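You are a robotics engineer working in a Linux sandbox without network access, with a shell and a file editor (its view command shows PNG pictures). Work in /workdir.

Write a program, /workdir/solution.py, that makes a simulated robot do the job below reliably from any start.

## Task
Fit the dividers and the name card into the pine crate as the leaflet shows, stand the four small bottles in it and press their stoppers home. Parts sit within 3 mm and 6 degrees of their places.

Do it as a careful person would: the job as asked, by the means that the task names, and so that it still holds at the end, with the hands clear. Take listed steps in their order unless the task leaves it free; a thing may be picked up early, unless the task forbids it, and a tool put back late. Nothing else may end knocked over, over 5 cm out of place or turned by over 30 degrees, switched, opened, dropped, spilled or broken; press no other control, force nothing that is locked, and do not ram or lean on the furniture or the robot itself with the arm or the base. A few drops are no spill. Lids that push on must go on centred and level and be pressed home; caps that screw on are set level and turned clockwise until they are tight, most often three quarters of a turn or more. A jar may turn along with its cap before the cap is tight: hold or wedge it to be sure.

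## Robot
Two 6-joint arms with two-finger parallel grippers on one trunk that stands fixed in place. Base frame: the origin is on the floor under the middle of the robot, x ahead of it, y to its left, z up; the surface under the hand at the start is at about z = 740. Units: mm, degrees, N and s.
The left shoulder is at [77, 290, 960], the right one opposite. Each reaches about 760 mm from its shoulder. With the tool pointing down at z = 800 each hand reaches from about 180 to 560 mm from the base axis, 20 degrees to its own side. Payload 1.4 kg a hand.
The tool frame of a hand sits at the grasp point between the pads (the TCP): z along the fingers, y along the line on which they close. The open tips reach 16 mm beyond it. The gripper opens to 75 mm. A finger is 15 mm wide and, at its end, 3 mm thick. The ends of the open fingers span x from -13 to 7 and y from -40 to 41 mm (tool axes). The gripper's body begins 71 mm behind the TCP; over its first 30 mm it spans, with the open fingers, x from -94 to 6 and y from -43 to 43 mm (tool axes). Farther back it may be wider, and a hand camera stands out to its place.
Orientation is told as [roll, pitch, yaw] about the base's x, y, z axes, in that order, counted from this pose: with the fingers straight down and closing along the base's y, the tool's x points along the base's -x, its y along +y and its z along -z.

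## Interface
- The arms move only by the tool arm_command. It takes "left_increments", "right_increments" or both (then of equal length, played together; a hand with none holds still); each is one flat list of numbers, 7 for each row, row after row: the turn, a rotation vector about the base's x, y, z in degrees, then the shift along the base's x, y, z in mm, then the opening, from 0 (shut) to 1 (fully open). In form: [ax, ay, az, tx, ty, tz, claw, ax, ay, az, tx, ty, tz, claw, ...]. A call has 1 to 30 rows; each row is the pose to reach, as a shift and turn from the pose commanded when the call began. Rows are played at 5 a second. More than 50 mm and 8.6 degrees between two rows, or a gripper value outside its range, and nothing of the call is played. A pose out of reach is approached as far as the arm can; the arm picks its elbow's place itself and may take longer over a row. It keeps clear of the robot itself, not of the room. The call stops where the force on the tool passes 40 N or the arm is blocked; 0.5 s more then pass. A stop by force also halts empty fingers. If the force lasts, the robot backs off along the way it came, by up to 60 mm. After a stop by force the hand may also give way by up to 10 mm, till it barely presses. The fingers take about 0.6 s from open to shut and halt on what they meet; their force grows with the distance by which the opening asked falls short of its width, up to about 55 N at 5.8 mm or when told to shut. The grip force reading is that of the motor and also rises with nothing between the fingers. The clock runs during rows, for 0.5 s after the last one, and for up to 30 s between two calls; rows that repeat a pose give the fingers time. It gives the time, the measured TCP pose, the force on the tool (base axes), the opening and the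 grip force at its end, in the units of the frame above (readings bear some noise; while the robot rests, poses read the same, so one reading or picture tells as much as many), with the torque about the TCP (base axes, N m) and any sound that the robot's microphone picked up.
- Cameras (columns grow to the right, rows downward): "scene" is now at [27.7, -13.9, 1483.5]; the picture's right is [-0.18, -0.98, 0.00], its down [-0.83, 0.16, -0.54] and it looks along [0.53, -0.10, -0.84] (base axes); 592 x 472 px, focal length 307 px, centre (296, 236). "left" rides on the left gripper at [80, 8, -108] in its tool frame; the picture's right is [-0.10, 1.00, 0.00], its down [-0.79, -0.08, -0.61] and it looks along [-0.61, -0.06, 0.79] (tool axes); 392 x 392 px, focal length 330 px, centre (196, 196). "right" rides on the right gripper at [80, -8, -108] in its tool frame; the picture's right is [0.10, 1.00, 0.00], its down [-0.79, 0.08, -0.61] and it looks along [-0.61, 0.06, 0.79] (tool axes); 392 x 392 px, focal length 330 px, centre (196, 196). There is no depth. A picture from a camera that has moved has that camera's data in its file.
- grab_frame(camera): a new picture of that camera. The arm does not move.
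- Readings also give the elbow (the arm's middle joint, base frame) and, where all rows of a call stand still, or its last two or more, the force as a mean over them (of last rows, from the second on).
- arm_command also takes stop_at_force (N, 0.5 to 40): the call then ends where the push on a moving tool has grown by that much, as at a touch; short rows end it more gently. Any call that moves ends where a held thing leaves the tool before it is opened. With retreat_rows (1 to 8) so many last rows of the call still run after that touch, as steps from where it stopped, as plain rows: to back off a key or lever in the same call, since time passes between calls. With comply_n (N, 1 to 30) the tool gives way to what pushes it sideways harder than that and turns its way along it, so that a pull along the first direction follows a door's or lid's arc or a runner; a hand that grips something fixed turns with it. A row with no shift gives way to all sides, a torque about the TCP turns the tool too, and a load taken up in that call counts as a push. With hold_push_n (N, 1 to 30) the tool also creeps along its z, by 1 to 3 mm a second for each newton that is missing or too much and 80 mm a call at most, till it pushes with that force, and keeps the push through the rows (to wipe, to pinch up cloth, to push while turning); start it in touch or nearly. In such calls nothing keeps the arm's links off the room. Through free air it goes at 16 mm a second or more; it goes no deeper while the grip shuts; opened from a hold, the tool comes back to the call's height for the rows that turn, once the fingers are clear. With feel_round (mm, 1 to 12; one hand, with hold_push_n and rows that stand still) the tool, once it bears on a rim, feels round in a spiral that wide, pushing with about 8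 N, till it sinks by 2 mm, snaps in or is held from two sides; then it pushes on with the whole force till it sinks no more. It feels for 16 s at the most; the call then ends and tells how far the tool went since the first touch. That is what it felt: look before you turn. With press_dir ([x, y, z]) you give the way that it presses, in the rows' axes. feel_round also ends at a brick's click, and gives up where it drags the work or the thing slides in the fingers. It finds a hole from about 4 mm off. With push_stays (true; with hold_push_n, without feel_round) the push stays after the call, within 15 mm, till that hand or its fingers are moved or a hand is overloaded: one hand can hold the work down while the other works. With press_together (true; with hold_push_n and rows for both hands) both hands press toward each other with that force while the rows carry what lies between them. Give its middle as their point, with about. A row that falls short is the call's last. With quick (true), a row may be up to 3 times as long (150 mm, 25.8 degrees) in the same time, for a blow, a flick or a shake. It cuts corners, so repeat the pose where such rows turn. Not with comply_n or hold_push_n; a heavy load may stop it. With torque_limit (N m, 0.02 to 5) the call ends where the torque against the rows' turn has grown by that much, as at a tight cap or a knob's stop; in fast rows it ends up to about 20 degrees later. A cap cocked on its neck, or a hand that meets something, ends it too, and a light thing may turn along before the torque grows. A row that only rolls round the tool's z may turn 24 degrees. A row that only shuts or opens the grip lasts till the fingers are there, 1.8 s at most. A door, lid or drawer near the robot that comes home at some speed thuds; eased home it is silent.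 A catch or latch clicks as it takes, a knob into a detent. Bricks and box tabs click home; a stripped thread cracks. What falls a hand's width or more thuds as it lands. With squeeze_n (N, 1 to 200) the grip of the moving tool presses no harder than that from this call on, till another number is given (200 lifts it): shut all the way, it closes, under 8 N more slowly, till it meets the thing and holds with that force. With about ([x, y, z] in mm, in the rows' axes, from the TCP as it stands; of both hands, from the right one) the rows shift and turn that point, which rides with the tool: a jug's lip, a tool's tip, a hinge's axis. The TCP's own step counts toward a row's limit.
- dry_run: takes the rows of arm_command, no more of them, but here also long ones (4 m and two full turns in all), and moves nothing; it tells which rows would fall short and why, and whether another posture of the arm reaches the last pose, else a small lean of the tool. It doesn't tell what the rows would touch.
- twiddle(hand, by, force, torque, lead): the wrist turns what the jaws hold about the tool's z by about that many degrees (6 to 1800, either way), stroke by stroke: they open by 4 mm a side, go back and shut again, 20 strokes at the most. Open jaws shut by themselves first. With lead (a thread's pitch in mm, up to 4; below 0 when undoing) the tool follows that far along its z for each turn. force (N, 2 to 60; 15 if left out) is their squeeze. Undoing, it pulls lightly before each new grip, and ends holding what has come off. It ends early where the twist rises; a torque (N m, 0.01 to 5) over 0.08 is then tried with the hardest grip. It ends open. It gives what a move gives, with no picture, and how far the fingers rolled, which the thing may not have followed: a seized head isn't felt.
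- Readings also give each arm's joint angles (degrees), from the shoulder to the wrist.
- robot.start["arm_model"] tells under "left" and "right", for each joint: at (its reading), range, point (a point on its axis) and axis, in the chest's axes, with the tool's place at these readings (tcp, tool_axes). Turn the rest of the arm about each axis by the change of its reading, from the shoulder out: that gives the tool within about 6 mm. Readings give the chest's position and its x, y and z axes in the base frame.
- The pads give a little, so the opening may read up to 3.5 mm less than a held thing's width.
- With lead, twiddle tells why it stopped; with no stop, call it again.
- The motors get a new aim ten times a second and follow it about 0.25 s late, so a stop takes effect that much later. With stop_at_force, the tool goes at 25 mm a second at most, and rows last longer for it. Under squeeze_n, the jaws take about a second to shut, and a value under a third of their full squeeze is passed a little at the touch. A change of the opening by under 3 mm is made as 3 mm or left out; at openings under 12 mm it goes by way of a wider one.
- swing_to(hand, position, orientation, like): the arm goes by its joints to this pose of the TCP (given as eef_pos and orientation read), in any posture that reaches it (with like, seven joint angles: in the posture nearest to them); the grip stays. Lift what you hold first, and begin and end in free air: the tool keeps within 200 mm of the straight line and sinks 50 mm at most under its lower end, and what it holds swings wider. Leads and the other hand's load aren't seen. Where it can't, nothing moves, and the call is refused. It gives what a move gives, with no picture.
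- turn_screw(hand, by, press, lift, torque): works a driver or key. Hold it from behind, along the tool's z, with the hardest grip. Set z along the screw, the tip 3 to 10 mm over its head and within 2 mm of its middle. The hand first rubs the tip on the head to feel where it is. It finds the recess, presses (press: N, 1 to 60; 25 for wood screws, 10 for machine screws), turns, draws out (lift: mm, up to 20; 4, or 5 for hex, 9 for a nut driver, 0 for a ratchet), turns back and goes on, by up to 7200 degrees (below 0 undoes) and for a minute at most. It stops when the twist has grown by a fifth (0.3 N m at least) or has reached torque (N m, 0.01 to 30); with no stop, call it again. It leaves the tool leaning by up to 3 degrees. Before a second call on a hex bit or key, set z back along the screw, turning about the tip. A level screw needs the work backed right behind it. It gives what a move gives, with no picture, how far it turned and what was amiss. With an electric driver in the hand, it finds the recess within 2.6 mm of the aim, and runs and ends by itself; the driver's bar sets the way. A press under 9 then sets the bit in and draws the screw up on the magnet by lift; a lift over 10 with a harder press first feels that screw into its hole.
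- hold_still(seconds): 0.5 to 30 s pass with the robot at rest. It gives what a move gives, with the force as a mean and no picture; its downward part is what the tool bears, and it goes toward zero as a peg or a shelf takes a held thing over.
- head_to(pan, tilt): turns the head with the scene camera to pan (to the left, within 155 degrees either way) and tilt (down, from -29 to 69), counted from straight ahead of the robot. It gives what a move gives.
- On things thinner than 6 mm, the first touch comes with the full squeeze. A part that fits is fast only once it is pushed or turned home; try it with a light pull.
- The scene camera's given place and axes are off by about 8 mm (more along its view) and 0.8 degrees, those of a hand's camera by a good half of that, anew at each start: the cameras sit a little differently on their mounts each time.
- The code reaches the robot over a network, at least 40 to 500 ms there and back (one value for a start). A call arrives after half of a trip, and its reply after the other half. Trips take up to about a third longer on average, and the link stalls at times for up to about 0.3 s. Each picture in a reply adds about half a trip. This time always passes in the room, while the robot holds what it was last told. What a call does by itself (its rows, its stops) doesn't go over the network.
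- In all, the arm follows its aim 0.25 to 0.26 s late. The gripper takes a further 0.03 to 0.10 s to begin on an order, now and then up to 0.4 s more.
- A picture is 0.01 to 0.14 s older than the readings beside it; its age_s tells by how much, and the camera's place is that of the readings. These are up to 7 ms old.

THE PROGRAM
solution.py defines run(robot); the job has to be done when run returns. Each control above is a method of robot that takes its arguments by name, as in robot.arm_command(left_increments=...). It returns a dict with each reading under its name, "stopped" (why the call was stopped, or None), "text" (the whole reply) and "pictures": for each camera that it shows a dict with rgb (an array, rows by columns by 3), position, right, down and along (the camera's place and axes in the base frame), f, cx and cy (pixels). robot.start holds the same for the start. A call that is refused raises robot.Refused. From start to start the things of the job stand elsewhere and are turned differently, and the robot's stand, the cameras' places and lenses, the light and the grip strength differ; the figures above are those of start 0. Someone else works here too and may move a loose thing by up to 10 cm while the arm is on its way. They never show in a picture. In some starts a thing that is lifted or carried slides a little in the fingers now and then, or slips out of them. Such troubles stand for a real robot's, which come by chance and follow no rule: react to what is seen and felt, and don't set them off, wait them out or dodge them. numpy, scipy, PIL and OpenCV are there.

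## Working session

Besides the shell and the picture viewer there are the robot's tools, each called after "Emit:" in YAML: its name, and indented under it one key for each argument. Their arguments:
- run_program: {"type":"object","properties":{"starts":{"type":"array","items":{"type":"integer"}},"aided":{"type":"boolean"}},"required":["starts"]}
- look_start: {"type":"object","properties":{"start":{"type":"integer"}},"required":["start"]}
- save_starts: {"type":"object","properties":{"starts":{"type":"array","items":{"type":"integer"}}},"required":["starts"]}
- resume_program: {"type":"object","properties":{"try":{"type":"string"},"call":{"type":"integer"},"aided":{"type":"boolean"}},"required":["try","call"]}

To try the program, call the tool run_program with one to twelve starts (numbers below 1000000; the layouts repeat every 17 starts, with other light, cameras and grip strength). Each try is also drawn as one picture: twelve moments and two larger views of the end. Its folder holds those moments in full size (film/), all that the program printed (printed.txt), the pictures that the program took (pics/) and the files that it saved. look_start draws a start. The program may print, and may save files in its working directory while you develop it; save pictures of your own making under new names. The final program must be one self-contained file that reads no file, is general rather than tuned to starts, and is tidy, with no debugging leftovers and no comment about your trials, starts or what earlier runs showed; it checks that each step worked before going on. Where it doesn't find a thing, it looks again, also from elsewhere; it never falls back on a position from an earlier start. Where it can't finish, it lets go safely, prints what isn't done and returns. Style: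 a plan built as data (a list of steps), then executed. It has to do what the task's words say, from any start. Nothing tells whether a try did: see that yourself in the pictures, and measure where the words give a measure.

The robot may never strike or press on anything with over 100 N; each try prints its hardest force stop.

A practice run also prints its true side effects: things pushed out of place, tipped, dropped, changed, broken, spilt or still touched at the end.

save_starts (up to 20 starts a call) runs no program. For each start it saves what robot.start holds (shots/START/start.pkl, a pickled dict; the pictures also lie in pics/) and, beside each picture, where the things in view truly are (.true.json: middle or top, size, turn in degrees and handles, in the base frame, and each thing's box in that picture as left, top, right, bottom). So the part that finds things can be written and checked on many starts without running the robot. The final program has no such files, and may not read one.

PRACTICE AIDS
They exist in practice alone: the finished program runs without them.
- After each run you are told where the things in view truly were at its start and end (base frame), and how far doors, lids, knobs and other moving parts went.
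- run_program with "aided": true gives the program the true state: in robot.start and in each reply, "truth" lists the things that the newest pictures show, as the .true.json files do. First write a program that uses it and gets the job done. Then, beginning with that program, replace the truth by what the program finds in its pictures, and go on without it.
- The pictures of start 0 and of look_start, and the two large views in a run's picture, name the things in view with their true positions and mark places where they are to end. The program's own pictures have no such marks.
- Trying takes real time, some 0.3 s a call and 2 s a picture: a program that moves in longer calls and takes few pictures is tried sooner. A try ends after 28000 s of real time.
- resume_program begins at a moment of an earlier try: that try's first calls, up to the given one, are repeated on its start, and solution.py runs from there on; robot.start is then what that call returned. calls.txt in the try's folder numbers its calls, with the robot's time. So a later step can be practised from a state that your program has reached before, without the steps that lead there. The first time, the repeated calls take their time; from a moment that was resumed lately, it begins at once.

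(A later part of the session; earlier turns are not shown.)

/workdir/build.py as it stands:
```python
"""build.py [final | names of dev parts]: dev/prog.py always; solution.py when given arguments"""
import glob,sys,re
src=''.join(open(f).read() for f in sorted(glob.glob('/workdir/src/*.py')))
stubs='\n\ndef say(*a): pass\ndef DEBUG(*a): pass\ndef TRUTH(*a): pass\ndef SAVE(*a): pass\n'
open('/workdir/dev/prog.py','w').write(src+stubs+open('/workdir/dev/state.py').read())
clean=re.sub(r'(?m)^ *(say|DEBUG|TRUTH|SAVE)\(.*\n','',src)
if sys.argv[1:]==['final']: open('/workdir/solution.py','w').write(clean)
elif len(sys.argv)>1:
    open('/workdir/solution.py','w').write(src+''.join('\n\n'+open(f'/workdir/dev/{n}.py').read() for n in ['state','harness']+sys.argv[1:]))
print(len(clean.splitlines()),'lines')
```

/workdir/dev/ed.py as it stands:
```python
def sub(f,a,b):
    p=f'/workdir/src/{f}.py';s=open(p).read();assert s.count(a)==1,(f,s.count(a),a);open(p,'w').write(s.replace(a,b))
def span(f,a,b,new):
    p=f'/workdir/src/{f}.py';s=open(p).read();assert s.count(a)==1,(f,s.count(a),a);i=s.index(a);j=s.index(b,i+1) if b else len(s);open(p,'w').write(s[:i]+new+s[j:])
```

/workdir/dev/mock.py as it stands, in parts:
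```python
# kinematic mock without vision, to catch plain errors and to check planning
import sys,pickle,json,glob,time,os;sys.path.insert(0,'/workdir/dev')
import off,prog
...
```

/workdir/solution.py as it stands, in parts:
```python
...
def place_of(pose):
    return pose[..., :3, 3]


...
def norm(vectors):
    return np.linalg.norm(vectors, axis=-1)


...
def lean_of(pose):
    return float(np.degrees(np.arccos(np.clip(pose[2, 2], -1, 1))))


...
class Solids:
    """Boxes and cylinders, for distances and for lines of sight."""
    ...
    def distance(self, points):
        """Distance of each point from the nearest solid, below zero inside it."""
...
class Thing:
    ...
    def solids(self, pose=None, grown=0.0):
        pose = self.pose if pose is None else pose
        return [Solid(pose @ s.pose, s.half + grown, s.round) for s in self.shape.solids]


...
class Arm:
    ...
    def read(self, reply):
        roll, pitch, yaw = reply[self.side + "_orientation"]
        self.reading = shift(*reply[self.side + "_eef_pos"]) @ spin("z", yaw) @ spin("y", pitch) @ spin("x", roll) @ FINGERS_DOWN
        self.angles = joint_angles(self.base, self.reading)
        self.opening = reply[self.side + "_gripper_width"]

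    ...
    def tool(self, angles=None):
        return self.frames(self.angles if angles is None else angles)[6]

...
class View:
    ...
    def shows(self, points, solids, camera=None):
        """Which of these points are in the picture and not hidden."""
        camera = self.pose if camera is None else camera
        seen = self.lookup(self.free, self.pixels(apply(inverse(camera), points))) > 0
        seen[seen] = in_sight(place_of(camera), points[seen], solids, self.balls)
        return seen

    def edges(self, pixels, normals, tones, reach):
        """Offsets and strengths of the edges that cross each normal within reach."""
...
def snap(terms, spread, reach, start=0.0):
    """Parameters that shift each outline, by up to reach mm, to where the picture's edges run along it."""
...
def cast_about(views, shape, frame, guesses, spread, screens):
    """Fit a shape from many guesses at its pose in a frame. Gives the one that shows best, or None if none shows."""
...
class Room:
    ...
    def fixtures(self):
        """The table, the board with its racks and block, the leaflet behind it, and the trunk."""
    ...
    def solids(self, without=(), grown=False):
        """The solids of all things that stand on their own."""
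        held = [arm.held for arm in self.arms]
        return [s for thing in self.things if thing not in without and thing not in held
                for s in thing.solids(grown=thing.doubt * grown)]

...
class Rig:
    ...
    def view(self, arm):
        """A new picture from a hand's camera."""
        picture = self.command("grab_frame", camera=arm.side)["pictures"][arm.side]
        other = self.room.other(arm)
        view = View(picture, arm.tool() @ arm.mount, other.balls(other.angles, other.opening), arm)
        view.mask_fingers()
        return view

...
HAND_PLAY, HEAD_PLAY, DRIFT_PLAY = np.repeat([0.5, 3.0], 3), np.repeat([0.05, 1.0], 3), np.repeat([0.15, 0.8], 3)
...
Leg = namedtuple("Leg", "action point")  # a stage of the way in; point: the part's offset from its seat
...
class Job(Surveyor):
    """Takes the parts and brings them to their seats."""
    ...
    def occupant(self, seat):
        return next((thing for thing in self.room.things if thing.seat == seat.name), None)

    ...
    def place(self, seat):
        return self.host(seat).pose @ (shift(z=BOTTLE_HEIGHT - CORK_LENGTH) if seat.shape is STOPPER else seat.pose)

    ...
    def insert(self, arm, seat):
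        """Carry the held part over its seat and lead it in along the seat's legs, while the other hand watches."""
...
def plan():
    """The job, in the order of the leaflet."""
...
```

```bash
cd /workdir; cat > dev/lint.py <<'EOF'
import ast,re,collections
src=open('/workdir/solution.py').read();T=ast.parse(src)
words=collections.Counter(re.findall(r'[A-Za-z_]\w*',src))
for n in ast.walk(T):
    names=[]
    if isinstance(n,(ast.FunctionDef,ast.ClassDef)): names=[n.name]
    if isinstance(n,(ast.Import,ast.ImportFrom)): names=[(a.asname or a.name) for a in n.names]
    if isinstance(n,ast.Name) and isinstance(n.ctx,ast.Store): names=[n.id]
    if isinstance(n,ast.Attribute) and isinstance(n.ctx,ast.Store): names=[n.attr]
    for m in names:
        if words[m]<2 and m not in('run','_'): print('unused',m,n.lineno)
for f in ast.walk(T):
    if isinstance(f,ast.FunctionDef):
        st={n.id for n in ast.walk(f) if isinstance(n,ast.Name) and isinstance(n.ctx,ast.Store)}|{a.arg for a in f.args.args}
        ld={n.id for n in ast.walk(f) if isinstance(n,ast.Name) and isinstance(n.ctx,ast.Load)}
        if st-ld-{'_','self'}: print('local',f.name,st-ld-{'_','self'})
for i,l in enumerate(src.splitlines(),1):
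    if len(l)>132: print('long',i,len(l))
print([l.strip() for l in src.splitlines() if 'print(' in l])
EOF
python3 dev/lint.py; sed -n '/^# -* arms/,/^# -* vision/p' solution.py
```

```text
long 799 134
long 883 135
long 884 134
long 1234 137
long 1438 133
long 1486 137
long 1517 135
long 2091 137
long 2121 135
['print(f"Trouble in \'{step.title}\': {trouble}")', 'print(f"Trouble in clearing the hands: {trouble}")', 'print("Not done: " + "; ".join(undone) if undone else "The crate is complete.")']
# -------------------------------------------------------------------------------- arms

LINKS = [(shift(), "z"), (shift(20), "y"), (shift(z=264), "y"), (shift(245, 0, 60), "y"), (shift(74), "z"), (shift(), "x")]
FLANGE = shift(166.3, 0, -44) @ spin("y", 90)
LIMITS = np.array([[-120, -80, -70, -87, -85, -116], [120, 115, 83, 87, 85, 116]], float)
STRETCHED = -58.0  # the elbow angle beyond which too little reach is left for corrections
LEVERS = np.array([8.0, 8.0, 6.0, 4.0, 3.0, 2.0])  # mm that the hand sweeps per degree of each joint
STIFFNESS = np.radians([80.0, 80.0, 80.0, 10.0, 10.0, 10.0])  # N m per degree
FINGERS_DOWN = spin("y", 180)
WIDEST = 75.0
ARM_BALLS = {1: [(0, 0, 0, 43)] + [(0, 0, z, 52) for z in (90, 180, 264)],
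             2: [(x, 0, 58, 46) for x in (30, 85, 140, 195, 245)],
             3: [(37, 0, 0, 38), (74, 0, 0, 38), (74, 0, 35, 36), (74, 0, 62, 36)]}
FOREARM, HAND = 4, 13  # where their balls begin in the list of an arm's balls


def joint_frames(base, angles):
    """The frames of the six joints and of the tool; angles may hold many postures."""
    frames = [base]
    for k, (link, axis) in enumerate(LINKS):
        frames.append(frames[-1] @ link @ spin(axis, angles[..., k]))
    return frames[1:] + [frames[-1] @ FLANGE]


def joint_angles(base, tool):
    """The elbow-up posture for a tool pose; NaN where it is out of reach."""
    wrist = inverse(base) @ tool @ inverse(FLANGE)
    pan = np.degrees(np.arctan2(wrist[..., 1, 3], wrist[..., 0, 3]))
    wrist = spin("z", -pan) @ wrist
    pitch = np.arctan2(-wrist[..., 2, 0], wrist[..., 0, 0])
    swing = np.arcsin(np.clip(wrist[..., 1, 0], -1, 1))
    roll = np.arctan2(-wrist[..., 1, 2], wrist[..., 1, 1])
    out, up = wrist[..., 0, 3] - 20 - 74 * np.cos(pitch), wrist[..., 2, 3] + 74 * np.sin(pitch)
    upper, fore = 264.0, np.hypot(245, 60)
    with np.errstate(invalid="ignore"):
        bend = np.arccos((out ** 2 + up ** 2 - upper ** 2 - fore ** 2) / (2 * upper * fore))
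    shoulder = np.arctan2(out, up) - np.arctan2(fore * np.sin(bend), upper + fore * np.cos(bend))
    elbow = bend - np.arctan2(245, 60)
    return np.degrees(np.stack([np.radians(pan), shoulder, elbow, pitch - shoulder - elbow, swing, roll], -1))


def weight_torques(frames, loads):
    """Torques (N m) that weights put on the joints. A load is (frame, point, newtons)."""
    torques = np.zeros(frames[0].shape[:-2] + (6,))
    for index, point, weight in loads:
        centre = apply(frames[index], [point])[..., 0, :]
        for k, (_, name) in enumerate(LINKS[:index + 1]):
            arm, axis = centre - place_of(frames[k]), frames[k][..., :3, "xyz".index(name)]
            torques[..., k] += weight * (arm[..., 0] * axis[..., 1] - arm[..., 1] * axis[..., 0]) / 1000
    return torques


def hand_balls(opening, camera_side):
    """Balls that cover the gripper and its camera, in the tool frame."""
    balls = [(x, y, -85, 23) for x in (-78, -56, -32, -10) for y in (-28, 0, 28)]
    balls += [(-44, 0, -115, 35), (-44, 0, -145, 35), (88, 8 * camera_side, -116, 31)]
    balls += [(x, 4 * camera_side, -128, 16) for x in (0, 28, 56)]
    for z, back, thickness, count in ((13.2, -7, 3, 3), (6, -14, 4.5, 3), (-3, -22, 6, 3), (-14, -32, 9, 3),
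                                      (-26, -43, 14, 3), (-40, -57, 20, 3), (-55, -80, 28, 4)):
        radius = max(thickness / 2 + 1, 3)
        balls += [(x, side * (opening + thickness) / 2, z, radius)
                  for x in np.linspace(back + radius, 7 - radius, count) for side in (1, -1)]
    return np.array(balls, float)


class Arm:
    """One arm: its readings, and a model of how the true hand differs from them."""

    OWN_WEIGHT = [(1, (0, 0, 132), 13.0), (2, (122, 0, 30), 10.0), (3, (60, 0, 0), 8.0), (5, (70, 0, -8), 7.5)]
    # joint offsets, sag per N m, error of the base, error of the tool
    USUAL = np.r_[np.zeros(6), 0, 0.04, 0.03, 0.3, 0.1, 0, 0, -0.7, 0, 0, 0, 0, 0, 0, 0, 0, 0, -1.5]
    SPREAD = np.r_[0.6, 1.5, 1.5, 2.2, 2.0, 2.5, 1e-3, 0.05, 0.12, 0.4, 0.3, 1e-3,
                   0.6, 0.7, 1.0, 14, 10, 10, 0.2, 0.2, 0.2, 1, 1, 2]

    def __init__(self, side, start):
        self.side, self.sign = side, 1 if side == "left" else -1
        self.base = shift(60, 300 * self.sign, 960)
        self.read(start)
        self.aim, self.goal = self.reading, self.angles
        self.stops = 0  # calls that were cut short; after one, the aim is only roughly known
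        self.claw, self.squeeze = min(1.0, self.opening / WIDEST), None
        self.mount = self.rated_mount = inverse(self.reading) @ camera_pose(start["pictures"][side])
        self.errors = self.USUAL.copy()
        self.doubt = 22.0
        self.sightings = []
        self.nudge = np.eye(4)  # what the model still misses here, as last measured
        self.claim = []  # postures that the other arm has to leave free
        self.tint = None  # that of the board in its camera
        self.held = self.grip = None  # grip: the held thing's pose in the tool frame
        self.weight = 0.0
        self.trim = np.zeros(3)  # how far beyond its goal the tool has to be sent here

    def read(self, reply):
        roll, pitch, yaw = reply[self.side + "_orientation"]
        self.reading = shift(*reply[self.side + "_eef_pos"]) @ spin("z", yaw) @ spin("y", pitch) @ spin("x", roll) @ FINGERS_DOWN
        self.angles = joint_angles(self.base, self.reading)
        self.opening = reply[self.side + "_gripper_width"]

    def _play(self, angles, errors):
        return errors[:6] + errors[6:12] * weight_torques(joint_frames(self.base, angles), self.OWN_WEIGHT)

    def frames(self, angles, errors=None):
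        """The true frames of the joints and the tool at these joint readings."""
        errors = self.errors if errors is None else errors
        frames = joint_frames(self.nudge @ self.base @ motion(errors[12:18]), angles + self._play(angles, errors))
        return frames[:6] + [frames[6] @ motion(errors[18:])]

    def tool(self, angles=None):
        return self.frames(self.angles if angles is None else angles)[6]

    def solve(self, tool):
        """The joint readings at which the tool truly has this pose."""
        true = joint_angles(self.nudge @ self.base @ motion(self.errors[12:18]), tool @ inverse(motion(self.errors[18:])))
        return true - self._play(true - self._play(true, self.errors), self.errors)

    def balls(self, angles, opening):
        """Centres and radii of balls that cover the arm; those of the hand come last."""
        frames = self.frames(angles)
        groups = [(frames[k], np.array(balls, float)) for k, balls in ARM_BALLS.items()]
        groups.append((frames[6], hand_balls(opening, self.sign)))
        return (np.concatenate([apply(frame, balls[:, :3]) for frame, balls in groups], -2),
                np.concatenate([balls[:, 3] for _, balls in groups]))

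    def space(self):
        """The balls of the arm as it stands and in the postures that it has claimed."""
        centres, radii = self.balls(np.array([self.angles, *self.claim]), self.opening)
        return centres.reshape(-1, 3), np.tile(radii, len(centres))

    def calibrate(self):
        """Fit the error model to the camera poses that were measured on the crate."""
        angles, cameras, weights = map(np.array, zip(*self.sightings))

        def misfit(scaled):
            tools = self.frames(angles, self.USUAL + scaled * self.SPREAD)[6]
            off = difference(cameras @ inverse(self.mount), tools)
            return np.r_[np.einsum("nij,nj->ni", weights, off).ravel(), scaled]

        scaled = least_squares(misfit, (self.errors - self.USUAL) / self.SPREAD, loss="soft_l1", f_scale=2.5, ftol=1e-4).x
        self.errors = self.USUAL + scaled * self.SPREAD
        self.doubt = max(2.0, 14.0 - 3 * len(angles))


def joint_room(angles):
    """Degrees left to the nearest joint limit; below zero where the posture is out of reach."""
    return np.nan_to_num(np.minimum(angles - LIMITS[0], LIMITS[1] - angles).min(-1), nan=-90.0)


def within_reach(arm, tools):
    """The tool poses, each turned outward as far as it takes to keep the elbow bent.

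    The turn suits a plate in its rack: it is about the plate's foot, and mostly about the upright.
    """
    result = np.array(tools).reshape(-1, 4, 4)
    axes = unit(np.cross(result[:, :3, 2], (place_of(result) - place_of(arm.base)) * (1, 1, 0)) * (1, 1, 2.5))
    steps = np.array([about(place - 60 * UP, np.r_[0.5 * axis, 0, 0, 0]) for place, axis in zip(place_of(result), axes)])
    for _ in range(30):
        short = ~(arm.solve(result)[:, 2] > STRETCHED + 2)
        if not short.any():
            break
        result[short] = steps[short] @ result[short]
    return result.reshape(np.shape(tools))


def sweep(a, b):
    return norm((a - b) * LEVERS)


# ------------------------------------------------------------------------------ vision
```

```bash
cd /workdir; cat src/e2_finding.py src/g_grasps.py | grep -v "^ *say("
```

```text
# ---------------------------------------------------------------------- finding things

Find = namedtuple("Find", "pose score")
WORK_AREA = (-215, 215, -720, 480)  # in the board's frame
# Samples of a bottle's picture: height on its axis, offset across it, and the weights of pink and of pale glass
STENCIL = np.array([(z, side * r, 1 / 24, 0) for z, r in zip(range(94, 137, 6), (16, 16, 16, 14, 12, 10, 7, 5)) for side in (-1, 0, 1)]
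                   + [(z, side * r, -1 / 20, 0) for z, r in ((95, 30), (110, 29), (125, 27), (140, 24), (170, 5)) for side in (-1, 1)]
                   + [(z, side * 9, 0, 1 / 20) for z in (172, 178, 184, 190) for side in (-1, 1)]
                   + [(z, side * 10, 1 / 80, 0) for z in (10, 30, 50, 70) for side in (-1, 1)])
STOPPER_SKIN = np.array([(r * np.cos(a), r * np.sin(a), z)
                         for r, z in ((4, 0), (8.9, 5), (8.9, 11), (12, 19), (14.4, 25), (10, 31), (5, 31))
                         for a in np.radians(np.arange(0, 360, 36))])


def ramp(value, low, high):
    return np.clip((value - low) / (high - low), 0, 1)


def find_board(view):
    """The board's pose, roughly: the green rectangle on the table."""
    x, y = np.meshgrid(np.arange(100, 900, 4.0), np.arange(-800, 800, 4.0))
    pixels = view.project(np.dstack([x, y, np.full(x.shape, BOARD_Z)]))
    redness, seen = view.lookup(view.tints[..., 0], pixels), view.lookup(view.free, pixels) > 0
    green = seen & (redness < np.percentile(redness[seen], [6, 50]) @ (0.6, 0.4))
    green = cv2.morphologyEx(green.astype(np.uint8), cv2.MORPH_OPEN, np.ones((3, 3)))
    _, patch, stats, _ = cv2.connectedComponentsWithStats(green)
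    green = (green > 0) & (stats[patch, 4] > 0.15 * stats[1:, 4].max(initial=0))
    if green.sum() < 4000:
        raise Trouble("the work board is not in view")
    (x, y), (width, height), angle = cv2.minAreaRect(np.c_[x[green], y[green]].astype(np.float32))
    return shift(x, y, BOARD_Z) @ spin("z", (angle + 90 * (width > height) + 90) % 180 - 90)


def anchor(view):
    """Fit the board and the crate on it to a picture from the head: the board's pose and the camera's error."""
    rough = find_board(view)

    def poses(x):
        return view.pose @ motion(x[:6]), moved(rough, [0, 0, x[6], x[7], x[8], 0])

    terms = [Term(view, BOARD, poses, []), Term(view, CRATE, poses, [])]
    spread = np.array([0.6, 0.6, 0.6, 5, 5, 9, 2, 30, 30])
    starts = [slide(terms[1], spread, 20) + 9 * depth * np.eye(9)[5] for depth in (-1.5, 0, 1.5)]
    best = max([fit(terms, spread, 18)] + [fit(terms, spread, 7, start) for start in starts], key=lambda f: sum(f.count))
    if min(best.support) < 0.65:
        raise Trouble("the crate was not found on the board")
    return poses(best.x)[1], motion(best.x[:6])


def board_tint(views, room):
    """The tint of the board in these pictures; other colours are told from it."""
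    points = apply(room.board, [(x, y, 1) for x in range(-140, 141, 20) for y in range(-280, 381, 20)])
    solids = Solids(room.solids(grown=True))
    return np.median(np.concatenate([v.lookup(v.tints, v.project(points[v.shows(points, solids)])) for v in views]), 0)


def places(room, pitch, near=None, within=0.0):
    """A grid of points on the table and the board."""
    x, y = np.meshgrid(np.arange(*WORK_AREA[:2], pitch), np.arange(*WORK_AREA[2:], pitch))
    points = apply(room.board, np.c_[x.ravel(), y.ravel(), np.zeros(x.size)])
    if near is not None:
        points = points[norm(points[:, :2] - near[:2]) < within]
    points[:, 2] = room.ground(points)
    return points


def peaks(points, scores, apart, count):
    """Indices of the best scores, no two of them closer than apart."""
    scores, found = scores.copy(), []
    while len(found) < count and scores.max(initial=0) > 0:
        found.append(np.argmax(scores))
        scores[norm(points - points[found[-1]]) < apart] = 0
    return found


def lying(shape, heading, lean=90):
    """Pose of a bottle or stopper that lies on its side, with its middle over the origin."""
    pose = spin("z", heading) @ spin("y", lean) @ shift(z=-(BOTTLE_HEIGHT if shape is BOTTLE else STOPPER_HEIGHT) / 2)
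    return shift(z=-lowest(shape, pose)) @ pose


def lowest(shape, pose):
    """Height of the lowest point of a part that is made of cylinders."""
    return min((pose @ s.pose)[2, 3] - s.half[2] * abs(pose[2, 2]) - s.half[0] * norm(pose[2, :2]) for s in shape.solids)


# A stopper stands on either end, or lies on the edges of cap and cork, or on the side of its cap
STOPPER_RESTS = ([np.eye(4), shift(z=STOPPER_HEIGHT) @ spin("x", 180)]
                 + [lying(STOPPER, heading, lean) for lean in (73, 93) for heading in range(0, 360, 30)])


def find_bottles(view, tint, room, known, near=None, within=0.0):
    """Bottles in the picture other than the known things, by the pink of their filling."""
    tints, eye = view.tints - tint, place_of(view.pose)
    classes = np.dstack([ramp(tints @ (1, 1, 0), 0.54, 0.72), ramp(norm(tints[..., :2] - (0.18, 0.07)), 0.13, 0.06)])
    solids = [s for thing in known for s in thing.solids()]
    classes[view.cover([s for thing in known if thing.shape in (BOTTLE, CARD) for s in thing.solids(grown=2)])] = 0
    classes[view.free == 0] = 0

    def scores(poses):
        axis = poses[:, None, :3, 2]
        spine = place_of(poses)[:, None] + STENCIL[:, :1] * axis
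        pixels = view.project(spine + STENCIL[:, 1:2] * unit(np.cross(axis, spine - eye)))
        return (view.lookup(classes, pixels) * STENCIL[:, 2:]).sum((1, 2)) / 1.4

    standing = shift(*places(room, 3.0, near, within).T)
    fallen = shift(*places(room, 7.0, near, within + 40).T)
    fallen = fallen[view.lookup(classes[..., 0], view.project(place_of(fallen) + 25 * UP)) > 0.1]
    groups = [standing, np.concatenate([fallen @ lying(BOTTLE, heading) for heading in range(0, 360, 10)])]
    groups = [poses[view.lookup(classes[..., 0], view.project(apply(poses, [(0, 0, 112)])[:, 0])) > 0.3] for poses in groups]
    finds = []
    while len(finds) < 4:
        tried = []
        for poses, on_side in zip(groups, (False, True)):
            spines = apply(poses, [(0, 0, 30), (0, 0, 110)])
            free = Solids(solids).distance(spines).min(1, initial=1e3) > 18
            for k in peaks(spines.reshape(-1, 6), scores(poses) * free - 0.25, 14, 4):
                pose, result = refine(view, BOTTLE, poses[k], [0.3, 0.3, 0.3 + 6 * on_side, 6, 6, 2], 6, solids)
                score = (scores(pose[None])[0] + result.support[0]) / 2 * min(1, result.count[0] / 40)
                tried.append(Find(pose, score - (0.02 if view.arm else 0.12) * on_side))
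        best = max(tried, key=lambda find: find.score, default=None)
        if best is None or best.score < 0.48:
            break
        finds.append(best)
        bottle = Thing("bottle", BOTTLE, best.pose)
        solids = solids + bottle.solids()
        classes[view.cover(bottle.solids(grown=1))] = 0
    return finds


def find_stoppers(view, tint, room, known, near=None, within=0.0):
    """Stoppers in the picture other than the known things, by the dark rims of their caps."""
    solids, eye = [s for thing in known for s in thing.solids()], place_of(view.pose)
    block = Solid(room.board @ STOPPER_BLOCK.pose, STOPPER_BLOCK.half - (8, 8, 0), False)  # its holes look like caps
    points = places(room, 3.0, near, within) + 20 * UP
    points = points[view.lookup(view.free, view.project(points)) > 0]
    points = points[Solids(solids + [block]).distance(points - 6 * UP) > 9]
    tints = view.tints - tint
    darkest = cv2.erode(tints[..., 2], np.ones((3, 3))) if view.arm else tints[..., 2]
    grey = ramp(norm(tints[..., :2] - (0.33, 0.17)), 0.22, 0.12)
    points = points[view.lookup(cv2.dilate(grey, np.ones((25, 25))), view.project(points)) > 0.5]
    ray = unit(points - eye)
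    across = unit(np.cross(ray, UP))
    spokes = sum(f(np.radians(np.arange(0, 360, 30)))[:, None] * axis[:, None]
                 for f, axis in ((np.cos, across), (np.sin, np.cross(ray, across))))
    *inner, outer = (view.project(points[:, None] + radius * spokes) for radius in (6, 9, 11.5, 14, 21))
    depth = view.lookup(darkest, outer) - np.min([view.lookup(darkest, pixels) for pixels in inner], 0)
    contrast = ramp(depth + norm(view.lookup(tints, outer)[..., :2] - (0.33, 0.17)), 0.06, 0.3)
    scores = (contrast * np.maximum(view.lookup(grey, inner[0]), view.lookup(grey, inner[2]))).mean(1)
    finds = []
    for k in peaks(points, scores - 0.45, 10, 8 if view.arm else 30):
        tried = []
        for rest in STOPPER_RESTS[:None if view.arm else 1]:
            cap = apply(rest, [(0, 0, 25)])[0]
            pose = shift(*(points[k] + ray[k] * (cap[2] - 20) / ray[k, 2] - cap)) @ rest
            tried.append(weigh_stopper(view, tint, pose, 7, solids))
            if tried[0].score > 0.75:
                break
        pose, score = max(tried, key=lambda find: find.score)
        if not view.arm:
            pose = shift(*ray[k] * (room.ground(place_of(pose)[None])[0] - pose[2, 3]) / ray[k, 2]) @ pose
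            middle = view.lookup(tints, view.project(apply(pose, [(0, 0, 26)])))[0]
            score = (score + scores[k]) / 2 * ramp(middle[2], 0.3, -0.2) * ramp(norm(middle[:2] - (0.33, 0.17)), 0.5, 0.15)
        finds.append(Find(pose, score))
    kept = []
    for find in sorted(finds, key=lambda find: -find.score):
        if find.score > 0.55 and Solids(solids + [block]).distance(apply(find.pose, [(0, 0, 22)])) > 10:
            kept.append(find)
            solids = solids + Thing("stopper", STOPPER, find.pose).solids()
    return kept


def weigh_stopper(view, tint, pose, reach, screens):
    """Fit a stopper near this pose. It scores by its outline, less where cap and cork have the wrong colours."""
    on_side = 45 < lean_of(pose) < 135
    pose, result = refine(view, STOPPER, pose, [0.3 + 3 * on_side] * 2 + [0.3 + 20 * on_side, 6, 6, 2.5], reach, screens)
    points = apply(pose, STOPPER_SKIN)
    seen = view.shows(points, Solids(screens + Thing("stopper", STOPPER, pose).solids()))
    corky = ramp(view.lookup(view.tints, view.project(points))[:, 1] - tint[1], 0.06, -0.08)
    wrong = abs(corky - (STOPPER_SKIN[:, 2] < CORK_LENGTH))[seen]
    return Find(pose, result.support[0] * min(1, result.count[0] / 30) - bool(view.arm) * wrong.sum() / max(len(wrong), 1))


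# ---------------------------------------------------------------------- choosing grasps

Grip = namedtuple("Grip", "pose width opening cost seats")  # pose: the part's in the tool frame; seats: fit for the last move
Grasp = namedtuple("Grasp", "arm grip pick place score")
STANDOFF, LIFT = 55.0, 30.0
AT_EASE = 14.0  # the score from which a grasp is taken without looking for another way


def grip_at(point, heading, tilt, pinch, *details):
    """Fingers that lean forward by tilt and meet the part's point at pinch mm beyond the TCP."""
    tool = shift(*point) @ spin("z", heading) @ spin("y", -tilt) @ FINGERS_DOWN @ shift(1.0, 0, -pinch)
    return Grip(inverse(tool), *details)


@functools.lru_cache(None)
def grips_of(shape):
    if shape is BOTTLE:
        return ([grip_at((0, 0, 179), 0, tilt, 2, 2 * COLLAR_RADIUS, 52, abs(tilt - 25) / 12, True) for tilt in range(5, 61, 5)]
                + [grip_at((0, 0, 80), 0, tilt, 4, 51, WIDEST, 6 if 0 < tilt < 90 else 14, False)
                   for tilt in (*range(50, 76, 5), *range(90, 136, 15), *range(-105, -44, 15))])
    if shape is STOPPER:
        return ([grip_at((0, 0, 25.5), 0, tilt, 8, 2 * CAP_RADIUS, 50, abs(tilt - 25) / 10, True) for tilt in range(10, 61, 5)]
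                + [grip_at((0, 0, 25), 0, tilt, 8, 2 * CAP_RADIUS, 41, 4, False) for tilt in range(-135, 136, 15)]
                + [grip_at((0, 0, 8), 0, side * tilt, 10, 2 * CORK_RADIUS, 44, 5, False) for side in (1, -1) for tilt in (135, 150, 165)]
                + [Grip(shift(z=10) @ spin("x", side * 90) @ shift(z=-STOPPER_HEIGHT / 2), STOPPER_HEIGHT, 46, 9, False)
                   for side in (1, -1)])
    offsets, depth = ((0, 12, -12), 1) if shape is CARD else ((30, -30, -42), 5)
    return [grip_at((0, -side * offset, shape.height - depth), 90 * side, tilt, 0, 2 * shape.solids[0].half[0], 30,
                    abs(tilt) / 8 + (abs(offset) > 40), True)
            for side in (1, -1) for offset in offsets for tilt in (-20, -10, 0, 10, 20, 30, 40, 45, 50, 55)]


def equivalents(shape, pose, grip, taking):
    """The poses that the part may as well be said to have. A stopper that is gripped end to end comes level."""
    if shape is STOPPER and abs(grip.pose[1, 2]) > 0.5 and 45 < lean_of(pose) < 135:
        middle = apply(pose, [(0, 0, STOPPER_HEIGHT / 2)])[0]
        pose = shift(*middle) @ spin("z", heading_of(pose)) @ spin("y", 90) @ shift(z=-STOPPER_HEIGHT / 2)
    return pose @ spin("z", np.arange(0, 360, 10) if shape in NAMES else np.array([0] if shape is CARD or taking else [0, 180]))


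def rate_grips(room, thing, pose, rise, taking, grips=()):
    """For each arm and grip: how well it takes the part from, or brings it to, this pose, and at which equivalent pose.

    To take a plate that stands far off, the hand may be turned against it; that jams it far less about the upright.
    """
    grips, screens = grips or grips_of(thing.shape), Solids(room.solids([thing]))
    scores, best = np.full((2, len(grips)), -np.inf), np.zeros((2, len(grips), 4, 4))
    for (i, arm), (k, grip) in itertools.product(enumerate(room.arms), enumerate(grips)):
        poses = equivalents(thing.shape, pose, grip, taking)
        tools = poses @ inverse(grip.pose)
        steep = tools[:, 2, 2] < -0.3
        if not steep.any() or thing.shape is BOTTLE and grip.seats and lean_of(pose) > 45:
            continue
        tools, ease = tools[steep], -25 * abs(tools[steep, 2, 1])
        stations = np.stack([tools, tools @ shift(z=-STANDOFF), shift(z=rise) @ tools], 1)
        if taking:
            ease -= 12 * screens.hide(thing.middle, place_of(stations[:, 1] @ arm.mount))
        if taking and thing.shape not in NAMES:
            stations = within_reach(arm, stations)
            ease -= turn_of(stations[:, 0] @ inverse(tools)) ** 2 @ (1, 1, 0.12)
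        angles = arm.solve(stations)
        room_left, elbow = joint_room(angles).min(1), angles[..., 2].min(1)
        ease += 1.5 * np.minimum(room_left, 8) - abs(angles[:, 0, 4:]).sum(1) / 40
        ease -= np.maximum(abs(angles[..., 2] - 6) - 44, 0).max(1) / 3
        tried = [n for n in np.argsort(-np.nan_to_num(ease, nan=-1e3))[:14] if room_left[n] > 2 and elbow[n] > STRETCHED]
        if tried:
            gaps = room.clearance(arm, angles[tried].reshape(-1, 6), grip.opening, [thing], alone=True).reshape(-1, 3).min(1)
            rating = np.where(gaps > 1.5, ease[tried] + 4 * np.sqrt(gaps.clip(0, 25)), -np.inf)
            scores[i, k], best[i, k] = rating.max() - grip.cost, poses[steep][tried[np.argmax(rating)]]
    return scores, best


def best_grasp(room, thing, source, target, seating):
    """The best arm and grip among those rated for both ends."""
    grips = grips_of(thing.shape)
    both = np.minimum(source[0], target[0]) + 0.3 * np.maximum(source[0], target[0])
    both[:, [seating and not grip.seats for grip in grips]] = -np.inf
    i, k = np.unravel_index(np.argmax(both), both.shape)
    return Grasp(room.arms[i], grips[k], source[1][i, k], target[1][i, k], both[i, k])


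def obstacles(room, thing):
    """What is in the way of a thing that is put down on the board."""
    return Solids(room.solids([thing]) + [Solid(room.board @ STOPPER_BLOCK.pose, STOPPER_BLOCK.half, False)])


def free_spots(room, thing, count):
    """Places on the board with room around them."""
    points = places(room, 15.0)
    local = apply(inverse(room.board), points)
    points = points[(abs(local[:, :2]) < BOARD_SOLID.half[:2] - 35).all(1) & (local[:, 1] < -150 - 40 * (thing.shape is BOTTLE))]
    gaps = obstacles(room, thing).distance(points + 15 * UP)
    return points[peaks(points, np.where(gaps > 42, gaps.clip(0, 90) - abs(points[:, 1]) / 30, 0), 55, count)]


def plan_relay(room, thing, target):
    """The best grasp that brings a part to a free spot from which it gets to its rated target, if it has one.

    A part that lies may also be laid down another way: a stopper to go on to its target, a bottle to be stood up.
    """
    shape, source = thing.shape, rate_grips(room, thing, thing.pose, LIFT, True)
    spots = [shift(*spot) for spot in free_spots(room, thing, 8)]

    def relay(rest, target, seating):
        rated = rate_grips(room, thing, rest, LIFT, False)
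        grasp = best_grasp(room, thing, source, rated, False)
        if not (target and np.isfinite(grasp.score)):
            return grasp
        if lean_of(rest) > 45:
            rated = rate_grips(room, thing, at_rest(room, shape, rest), LIFT, True)
        onward = best_grasp(room, thing, rated, target, seating).score
        return grasp._replace(score=min(grasp.score, max(onward, -20 - lean_of(rest) / 10)))

    grasps = [relay(spot, target, True) for spot in spots]
    if grasps and lean_of(thing.pose) > 45 and (shape is STOPPER or max(grasp.score for grasp in grasps) == -np.inf):
        target = target if shape is STOPPER else rate_grips(room, thing, spots[0], LIFT, False)
        lean, around = 93 if shape is STOPPER else 90, obstacles(room, thing)
        rests = [spot @ shift(z=2) @ lying(shape, heading, lean) for spot in spots[:4] for heading in range(0, 360, 30)]
        grasps += [relay(rest, target, shape is STOPPER) for rest in rests
                   if (around.distance(apply(rest, shape.balls[:, :3])) - shape.balls[:, 3]).min() > 15]
    return max(grasps, key=lambda grasp: grasp.score, default=Grasp(*[None] * 4, -np.inf))


def at_rest(room, shape, pose):
    """How a bottle or stopper that is let go in this pose comes to stand or lie."""
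    upright = lean_of(pose) < 30
    point = apply(pose, [(0, 0, 0 if upright else shape.height / 2)])
    place = shift(*point[0, :2], room.ground(point)[0])
    return place if upright else place @ lying(shape, heading_of(pose))
```

```bash
cd /workdir; awk 'length>130 {print FILENAME": "$0}' src/*.py | grep -v ": *say("
```

```text
src/e1_room.py: RACKS = [("long divider", LONG_DIVIDER, (-20, 230)), ("short divider", SHORT_DIVIDER, (70, 230)), ("name card", CARD, (-100, 230))]
src/e1_room.py:         for margin, level, count in ((40, aloft, 150), (22, aloft, 300), (22, 0, 300), (12, 0, 600), *[(6, 0, 150), (6, 0, 900)] * 3):
src/e2_finding.py: STENCIL = np.array([(z, side * r, 1 / 24, 0) for z, r in zip(range(94, 137, 6), (16, 16, 16, 14, 12, 10, 7, 5)) for side in (-1, 0, 1)]
src/e2_finding.py:                    + [(z, side * r, -1 / 20, 0) for z, r in ((95, 30), (110, 29), (125, 27), (140, 24), (170, 5)) for side in (-1, 1)]
src/g_grasps.py:                 + [grip_at((0, 0, 8), 0, side * tilt, 10, 2 * CORK_RADIUS, 44, 5, False) for side in (1, -1) for tilt in (135, 150, 165)]
src/h_survey.py:             known = [thing for thing in room.things if thing not in unconfirmed and (shape is STOPPER or thing.shape is not STOPPER)]
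src/h_survey.py:         chances *= (Solids(self.room.solids()).distance(points) > 12) * np.where(points[:, 1] < self.room.board[1, 3] + 100, 1, 0.1)
src/h_survey.py:                     chances[view.shows(points, Solids(self.room.solids(grown=True))) & (norm(points - place_of(view.pose)) < 380)] *= 0.1
src/h_survey.py:         spreads = {view: HAND_PLAY if view.arm else HEAD_PLAY for view in views} if by_crate else dict.fromkeys(views[:-1], DRIFT_PLAY)
src/h_survey.py:         result = max(fit(terms, spread, reach / 2), fit(terms, spread, 1.6, snap(terms, spread, reach)), key=lambda f: sum(f.count))
src/i_job.py:         grip = cast_about(views, arm.held.shape, arm.tool(), guesses, (1, 6, 1, 6, 2, 6), self.room.solids() + self.room.fixtures())
src/i_job.py:                 if not self.occupant(seat) and lean_of(bottle.pose) < 15 and norm((bottle.middle - place_of(self.place(seat)))[:2]) < 15:
src/j_plan.py:     return [Leg(Job.aim, (0, 0, edges[0] + 5)), *[Leg(Job.pass_edge, (0, 0, edge - 8)) for edge in edges], Leg(Job.land, (0, 0, rest))]
```

```bash
cd /workdir; cat > /tmp/e.py <<'EOF'
import sys; sys.path.insert(0,'/workdir/dev')
from ed import *
sub('e1_room','''(70, 230)), ("name card"''','''(70, 230)),
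         ("name card"''')
sub('e1_room','''        for margin, level, count in ((40, aloft, 150), (22, aloft, 300), (22, 0, 300), (12, 0, 600), *[(6, 0, 150), (6, 0, 900)] * 3):
''','''        demands = [(40, aloft, 150), (22, aloft, 300), (22, 0, 300), (12, 0, 600)] + [(6, 0, 150), (6, 0, 900)] * 3
        for margin, level, count in demands:
''')
sub('e2_finding','''(16, 16, 16, 14, 12, 10, 7, 5)) for side''','''(16, 16, 16, 14, 12, 10, 7, 5))
                    for side''')
sub('e2_finding','''(170, 5)) for side''','''(170, 5))
                      for side''')
sub('g_grasps','''44, 5, False) for side''','''44, 5, False)
                   for side''')
sub('h_survey','''            known = [thing for thing in room.things if thing not in unconfirmed and (shape''','''            known = [thing for thing in room.things
                     if thing not in unconfirmed and (shape''')
sub('h_survey','''        chances *= (Solids(self.room.solids()).distance(points) > 12) * np.where(''','''        chances *= Solids(self.room.solids()).distance(points) > 12
        chances *= np.where(''')
sub('h_survey','''                    chances[view.shows(points, Solids(self.room.solids(grown=True))) & (norm''','''                    seen = view.shows(points, Solids(self.room.solids(grown=True)))
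                    chances[seen & (norm''')
sub('h_survey','''        spreads = {view: HAND_PLAY if view.arm else HEAD_PLAY for view in views} if by_crate else dict.fromkeys(views[:-1], DRIFT_PLAY)
''','''        spreads = ({view: HAND_PLAY if view.arm else HEAD_PLAY for view in views} if by_crate
                   else dict.fromkeys(views[:-1], DRIFT_PLAY))
''')
sub('h_survey','''snap(terms, spread, reach)), key=lambda f: sum(f.count))''','''snap(terms, spread, reach)),
                     key=lambda f: sum(f.count))''')
sub('i_job','''        grip = cast_about(views, arm.held.shape, arm.tool(), guesses, (1, 6, 1, 6, 2, 6), self.room.solids() + self.room.fixtures())
''','''        screens = self.room.solids() + self.room.fixtures()
        grip = cast_about(views, arm.held.shape, arm.tool(), guesses, (1, 6, 1, 6, 2, 6), screens)
''')
sub('i_job','''                if not self.occupant(seat) and lean_of(bottle.pose) < 15 and norm((bottle.middle - place_of(self.place(seat)))[:2]) < 15:
''','''                apart = norm((bottle.middle - place_of(self.place(seat)))[:2])
                if not self.occupant(seat) and lean_of(bottle.pose) < 15 and apart < 15:
''')
sub('j_plan','''    return [Leg(Job.aim, (0, 0, edges[0] + 5)), *[Leg(Job.pass_edge, (0, 0, edge - 8)) for edge in edges], Leg(Job.land, (0, 0, rest))]
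''','''    passes = [Leg(Job.pass_edge, (0, 0, edge - 8)) for edge in edges]
    return [Leg(Job.aim, (0, 0, edges[0] + 5)), *passes, Leg(Job.land, (0, 0, rest))]
''')
EOF
python3 /tmp/e.py; python3 build.py final; python3 dev/lint.py; cd dev; (OMP_NUM_THREADS=1 timeout 500 python3 mock.py 8 10 > /tmp/m1.txt 2>&1 &);  OMP_NUM_THREADS=1 timeout 500 python3 mock.py 11 13 | cut -c1-250; sleep 10; cut -c1-250 /tmp/m1.txt; cd ..; rm -rf dev/src_031; cp -r src dev/src_031; python3 -c "import solution; print(len(solution.plan()),'steps')"; md5sum solution.py
```

```text
2212 lines
['print(f"Trouble in \'{step.title}\': {trouble}")', 'print(f"Trouble in clearing the hands: {trouble}")', 'print("Not done: " + "; ".join(undone) if undone else "The crate is complete.")']
The crate is complete.
11 lo l0:39 10 | sh l0:34 9 | na l0:27 9 | bo l25:41 9 9 | bo l25:40 9 8 | bo l20:41 9 8 | bo l55:36 9 8 | st l35:19 10 | st l25:33 10 | st l35:27 10 | st r40:29 10 8 8 || 392 calls 742 56
The crate is complete.
13 lo l20:35 10 | bo r15:40>[ 435. -155.] | sh l30:29 9 | na l0:27 9 | bo l45:39 10 8 | bo r45:39 9 9 | bo r45:37 9 8 | bo r35:39 8 8 | st l30:32 9 | st l35:32 10 | st l45:30 10 | st r30:32 10 7 8 || 413 calls 757 38
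The crate is complete.
8 lo l20:34 10 | bo l35:40>[470. -55.] | sh l40:14 tw[-5.   0.4 -2.3] 9 | na l0:27 9 | bo l40:40 10 9 | bo r60:36 9 9 | bo l50:38 9 8 | bo r55:37 8 8 | st l35:31 10 | st l35:32 10 | st r25:33>[425. -25.] | st l25:33 10 | st r45:28 10 8 8 || 429 calls
The crate is complete.
10 lo l0:39 10 | sh l10:33 9 | na l0:27 9 | bo l45:38 9 9 | bo r40:40 9 9 | bo l55:38 9 9 | bo r55^90:26>[ 490. -120.] | bo r35:36 8 8 | st l25:32 10 | st r35:32 10 | st l35:31 10 | st r25:32 10 7 8 || 412 calls 763 42
19 steps
2c90522a417c0f111022490d2dd68c39  solution.py
```

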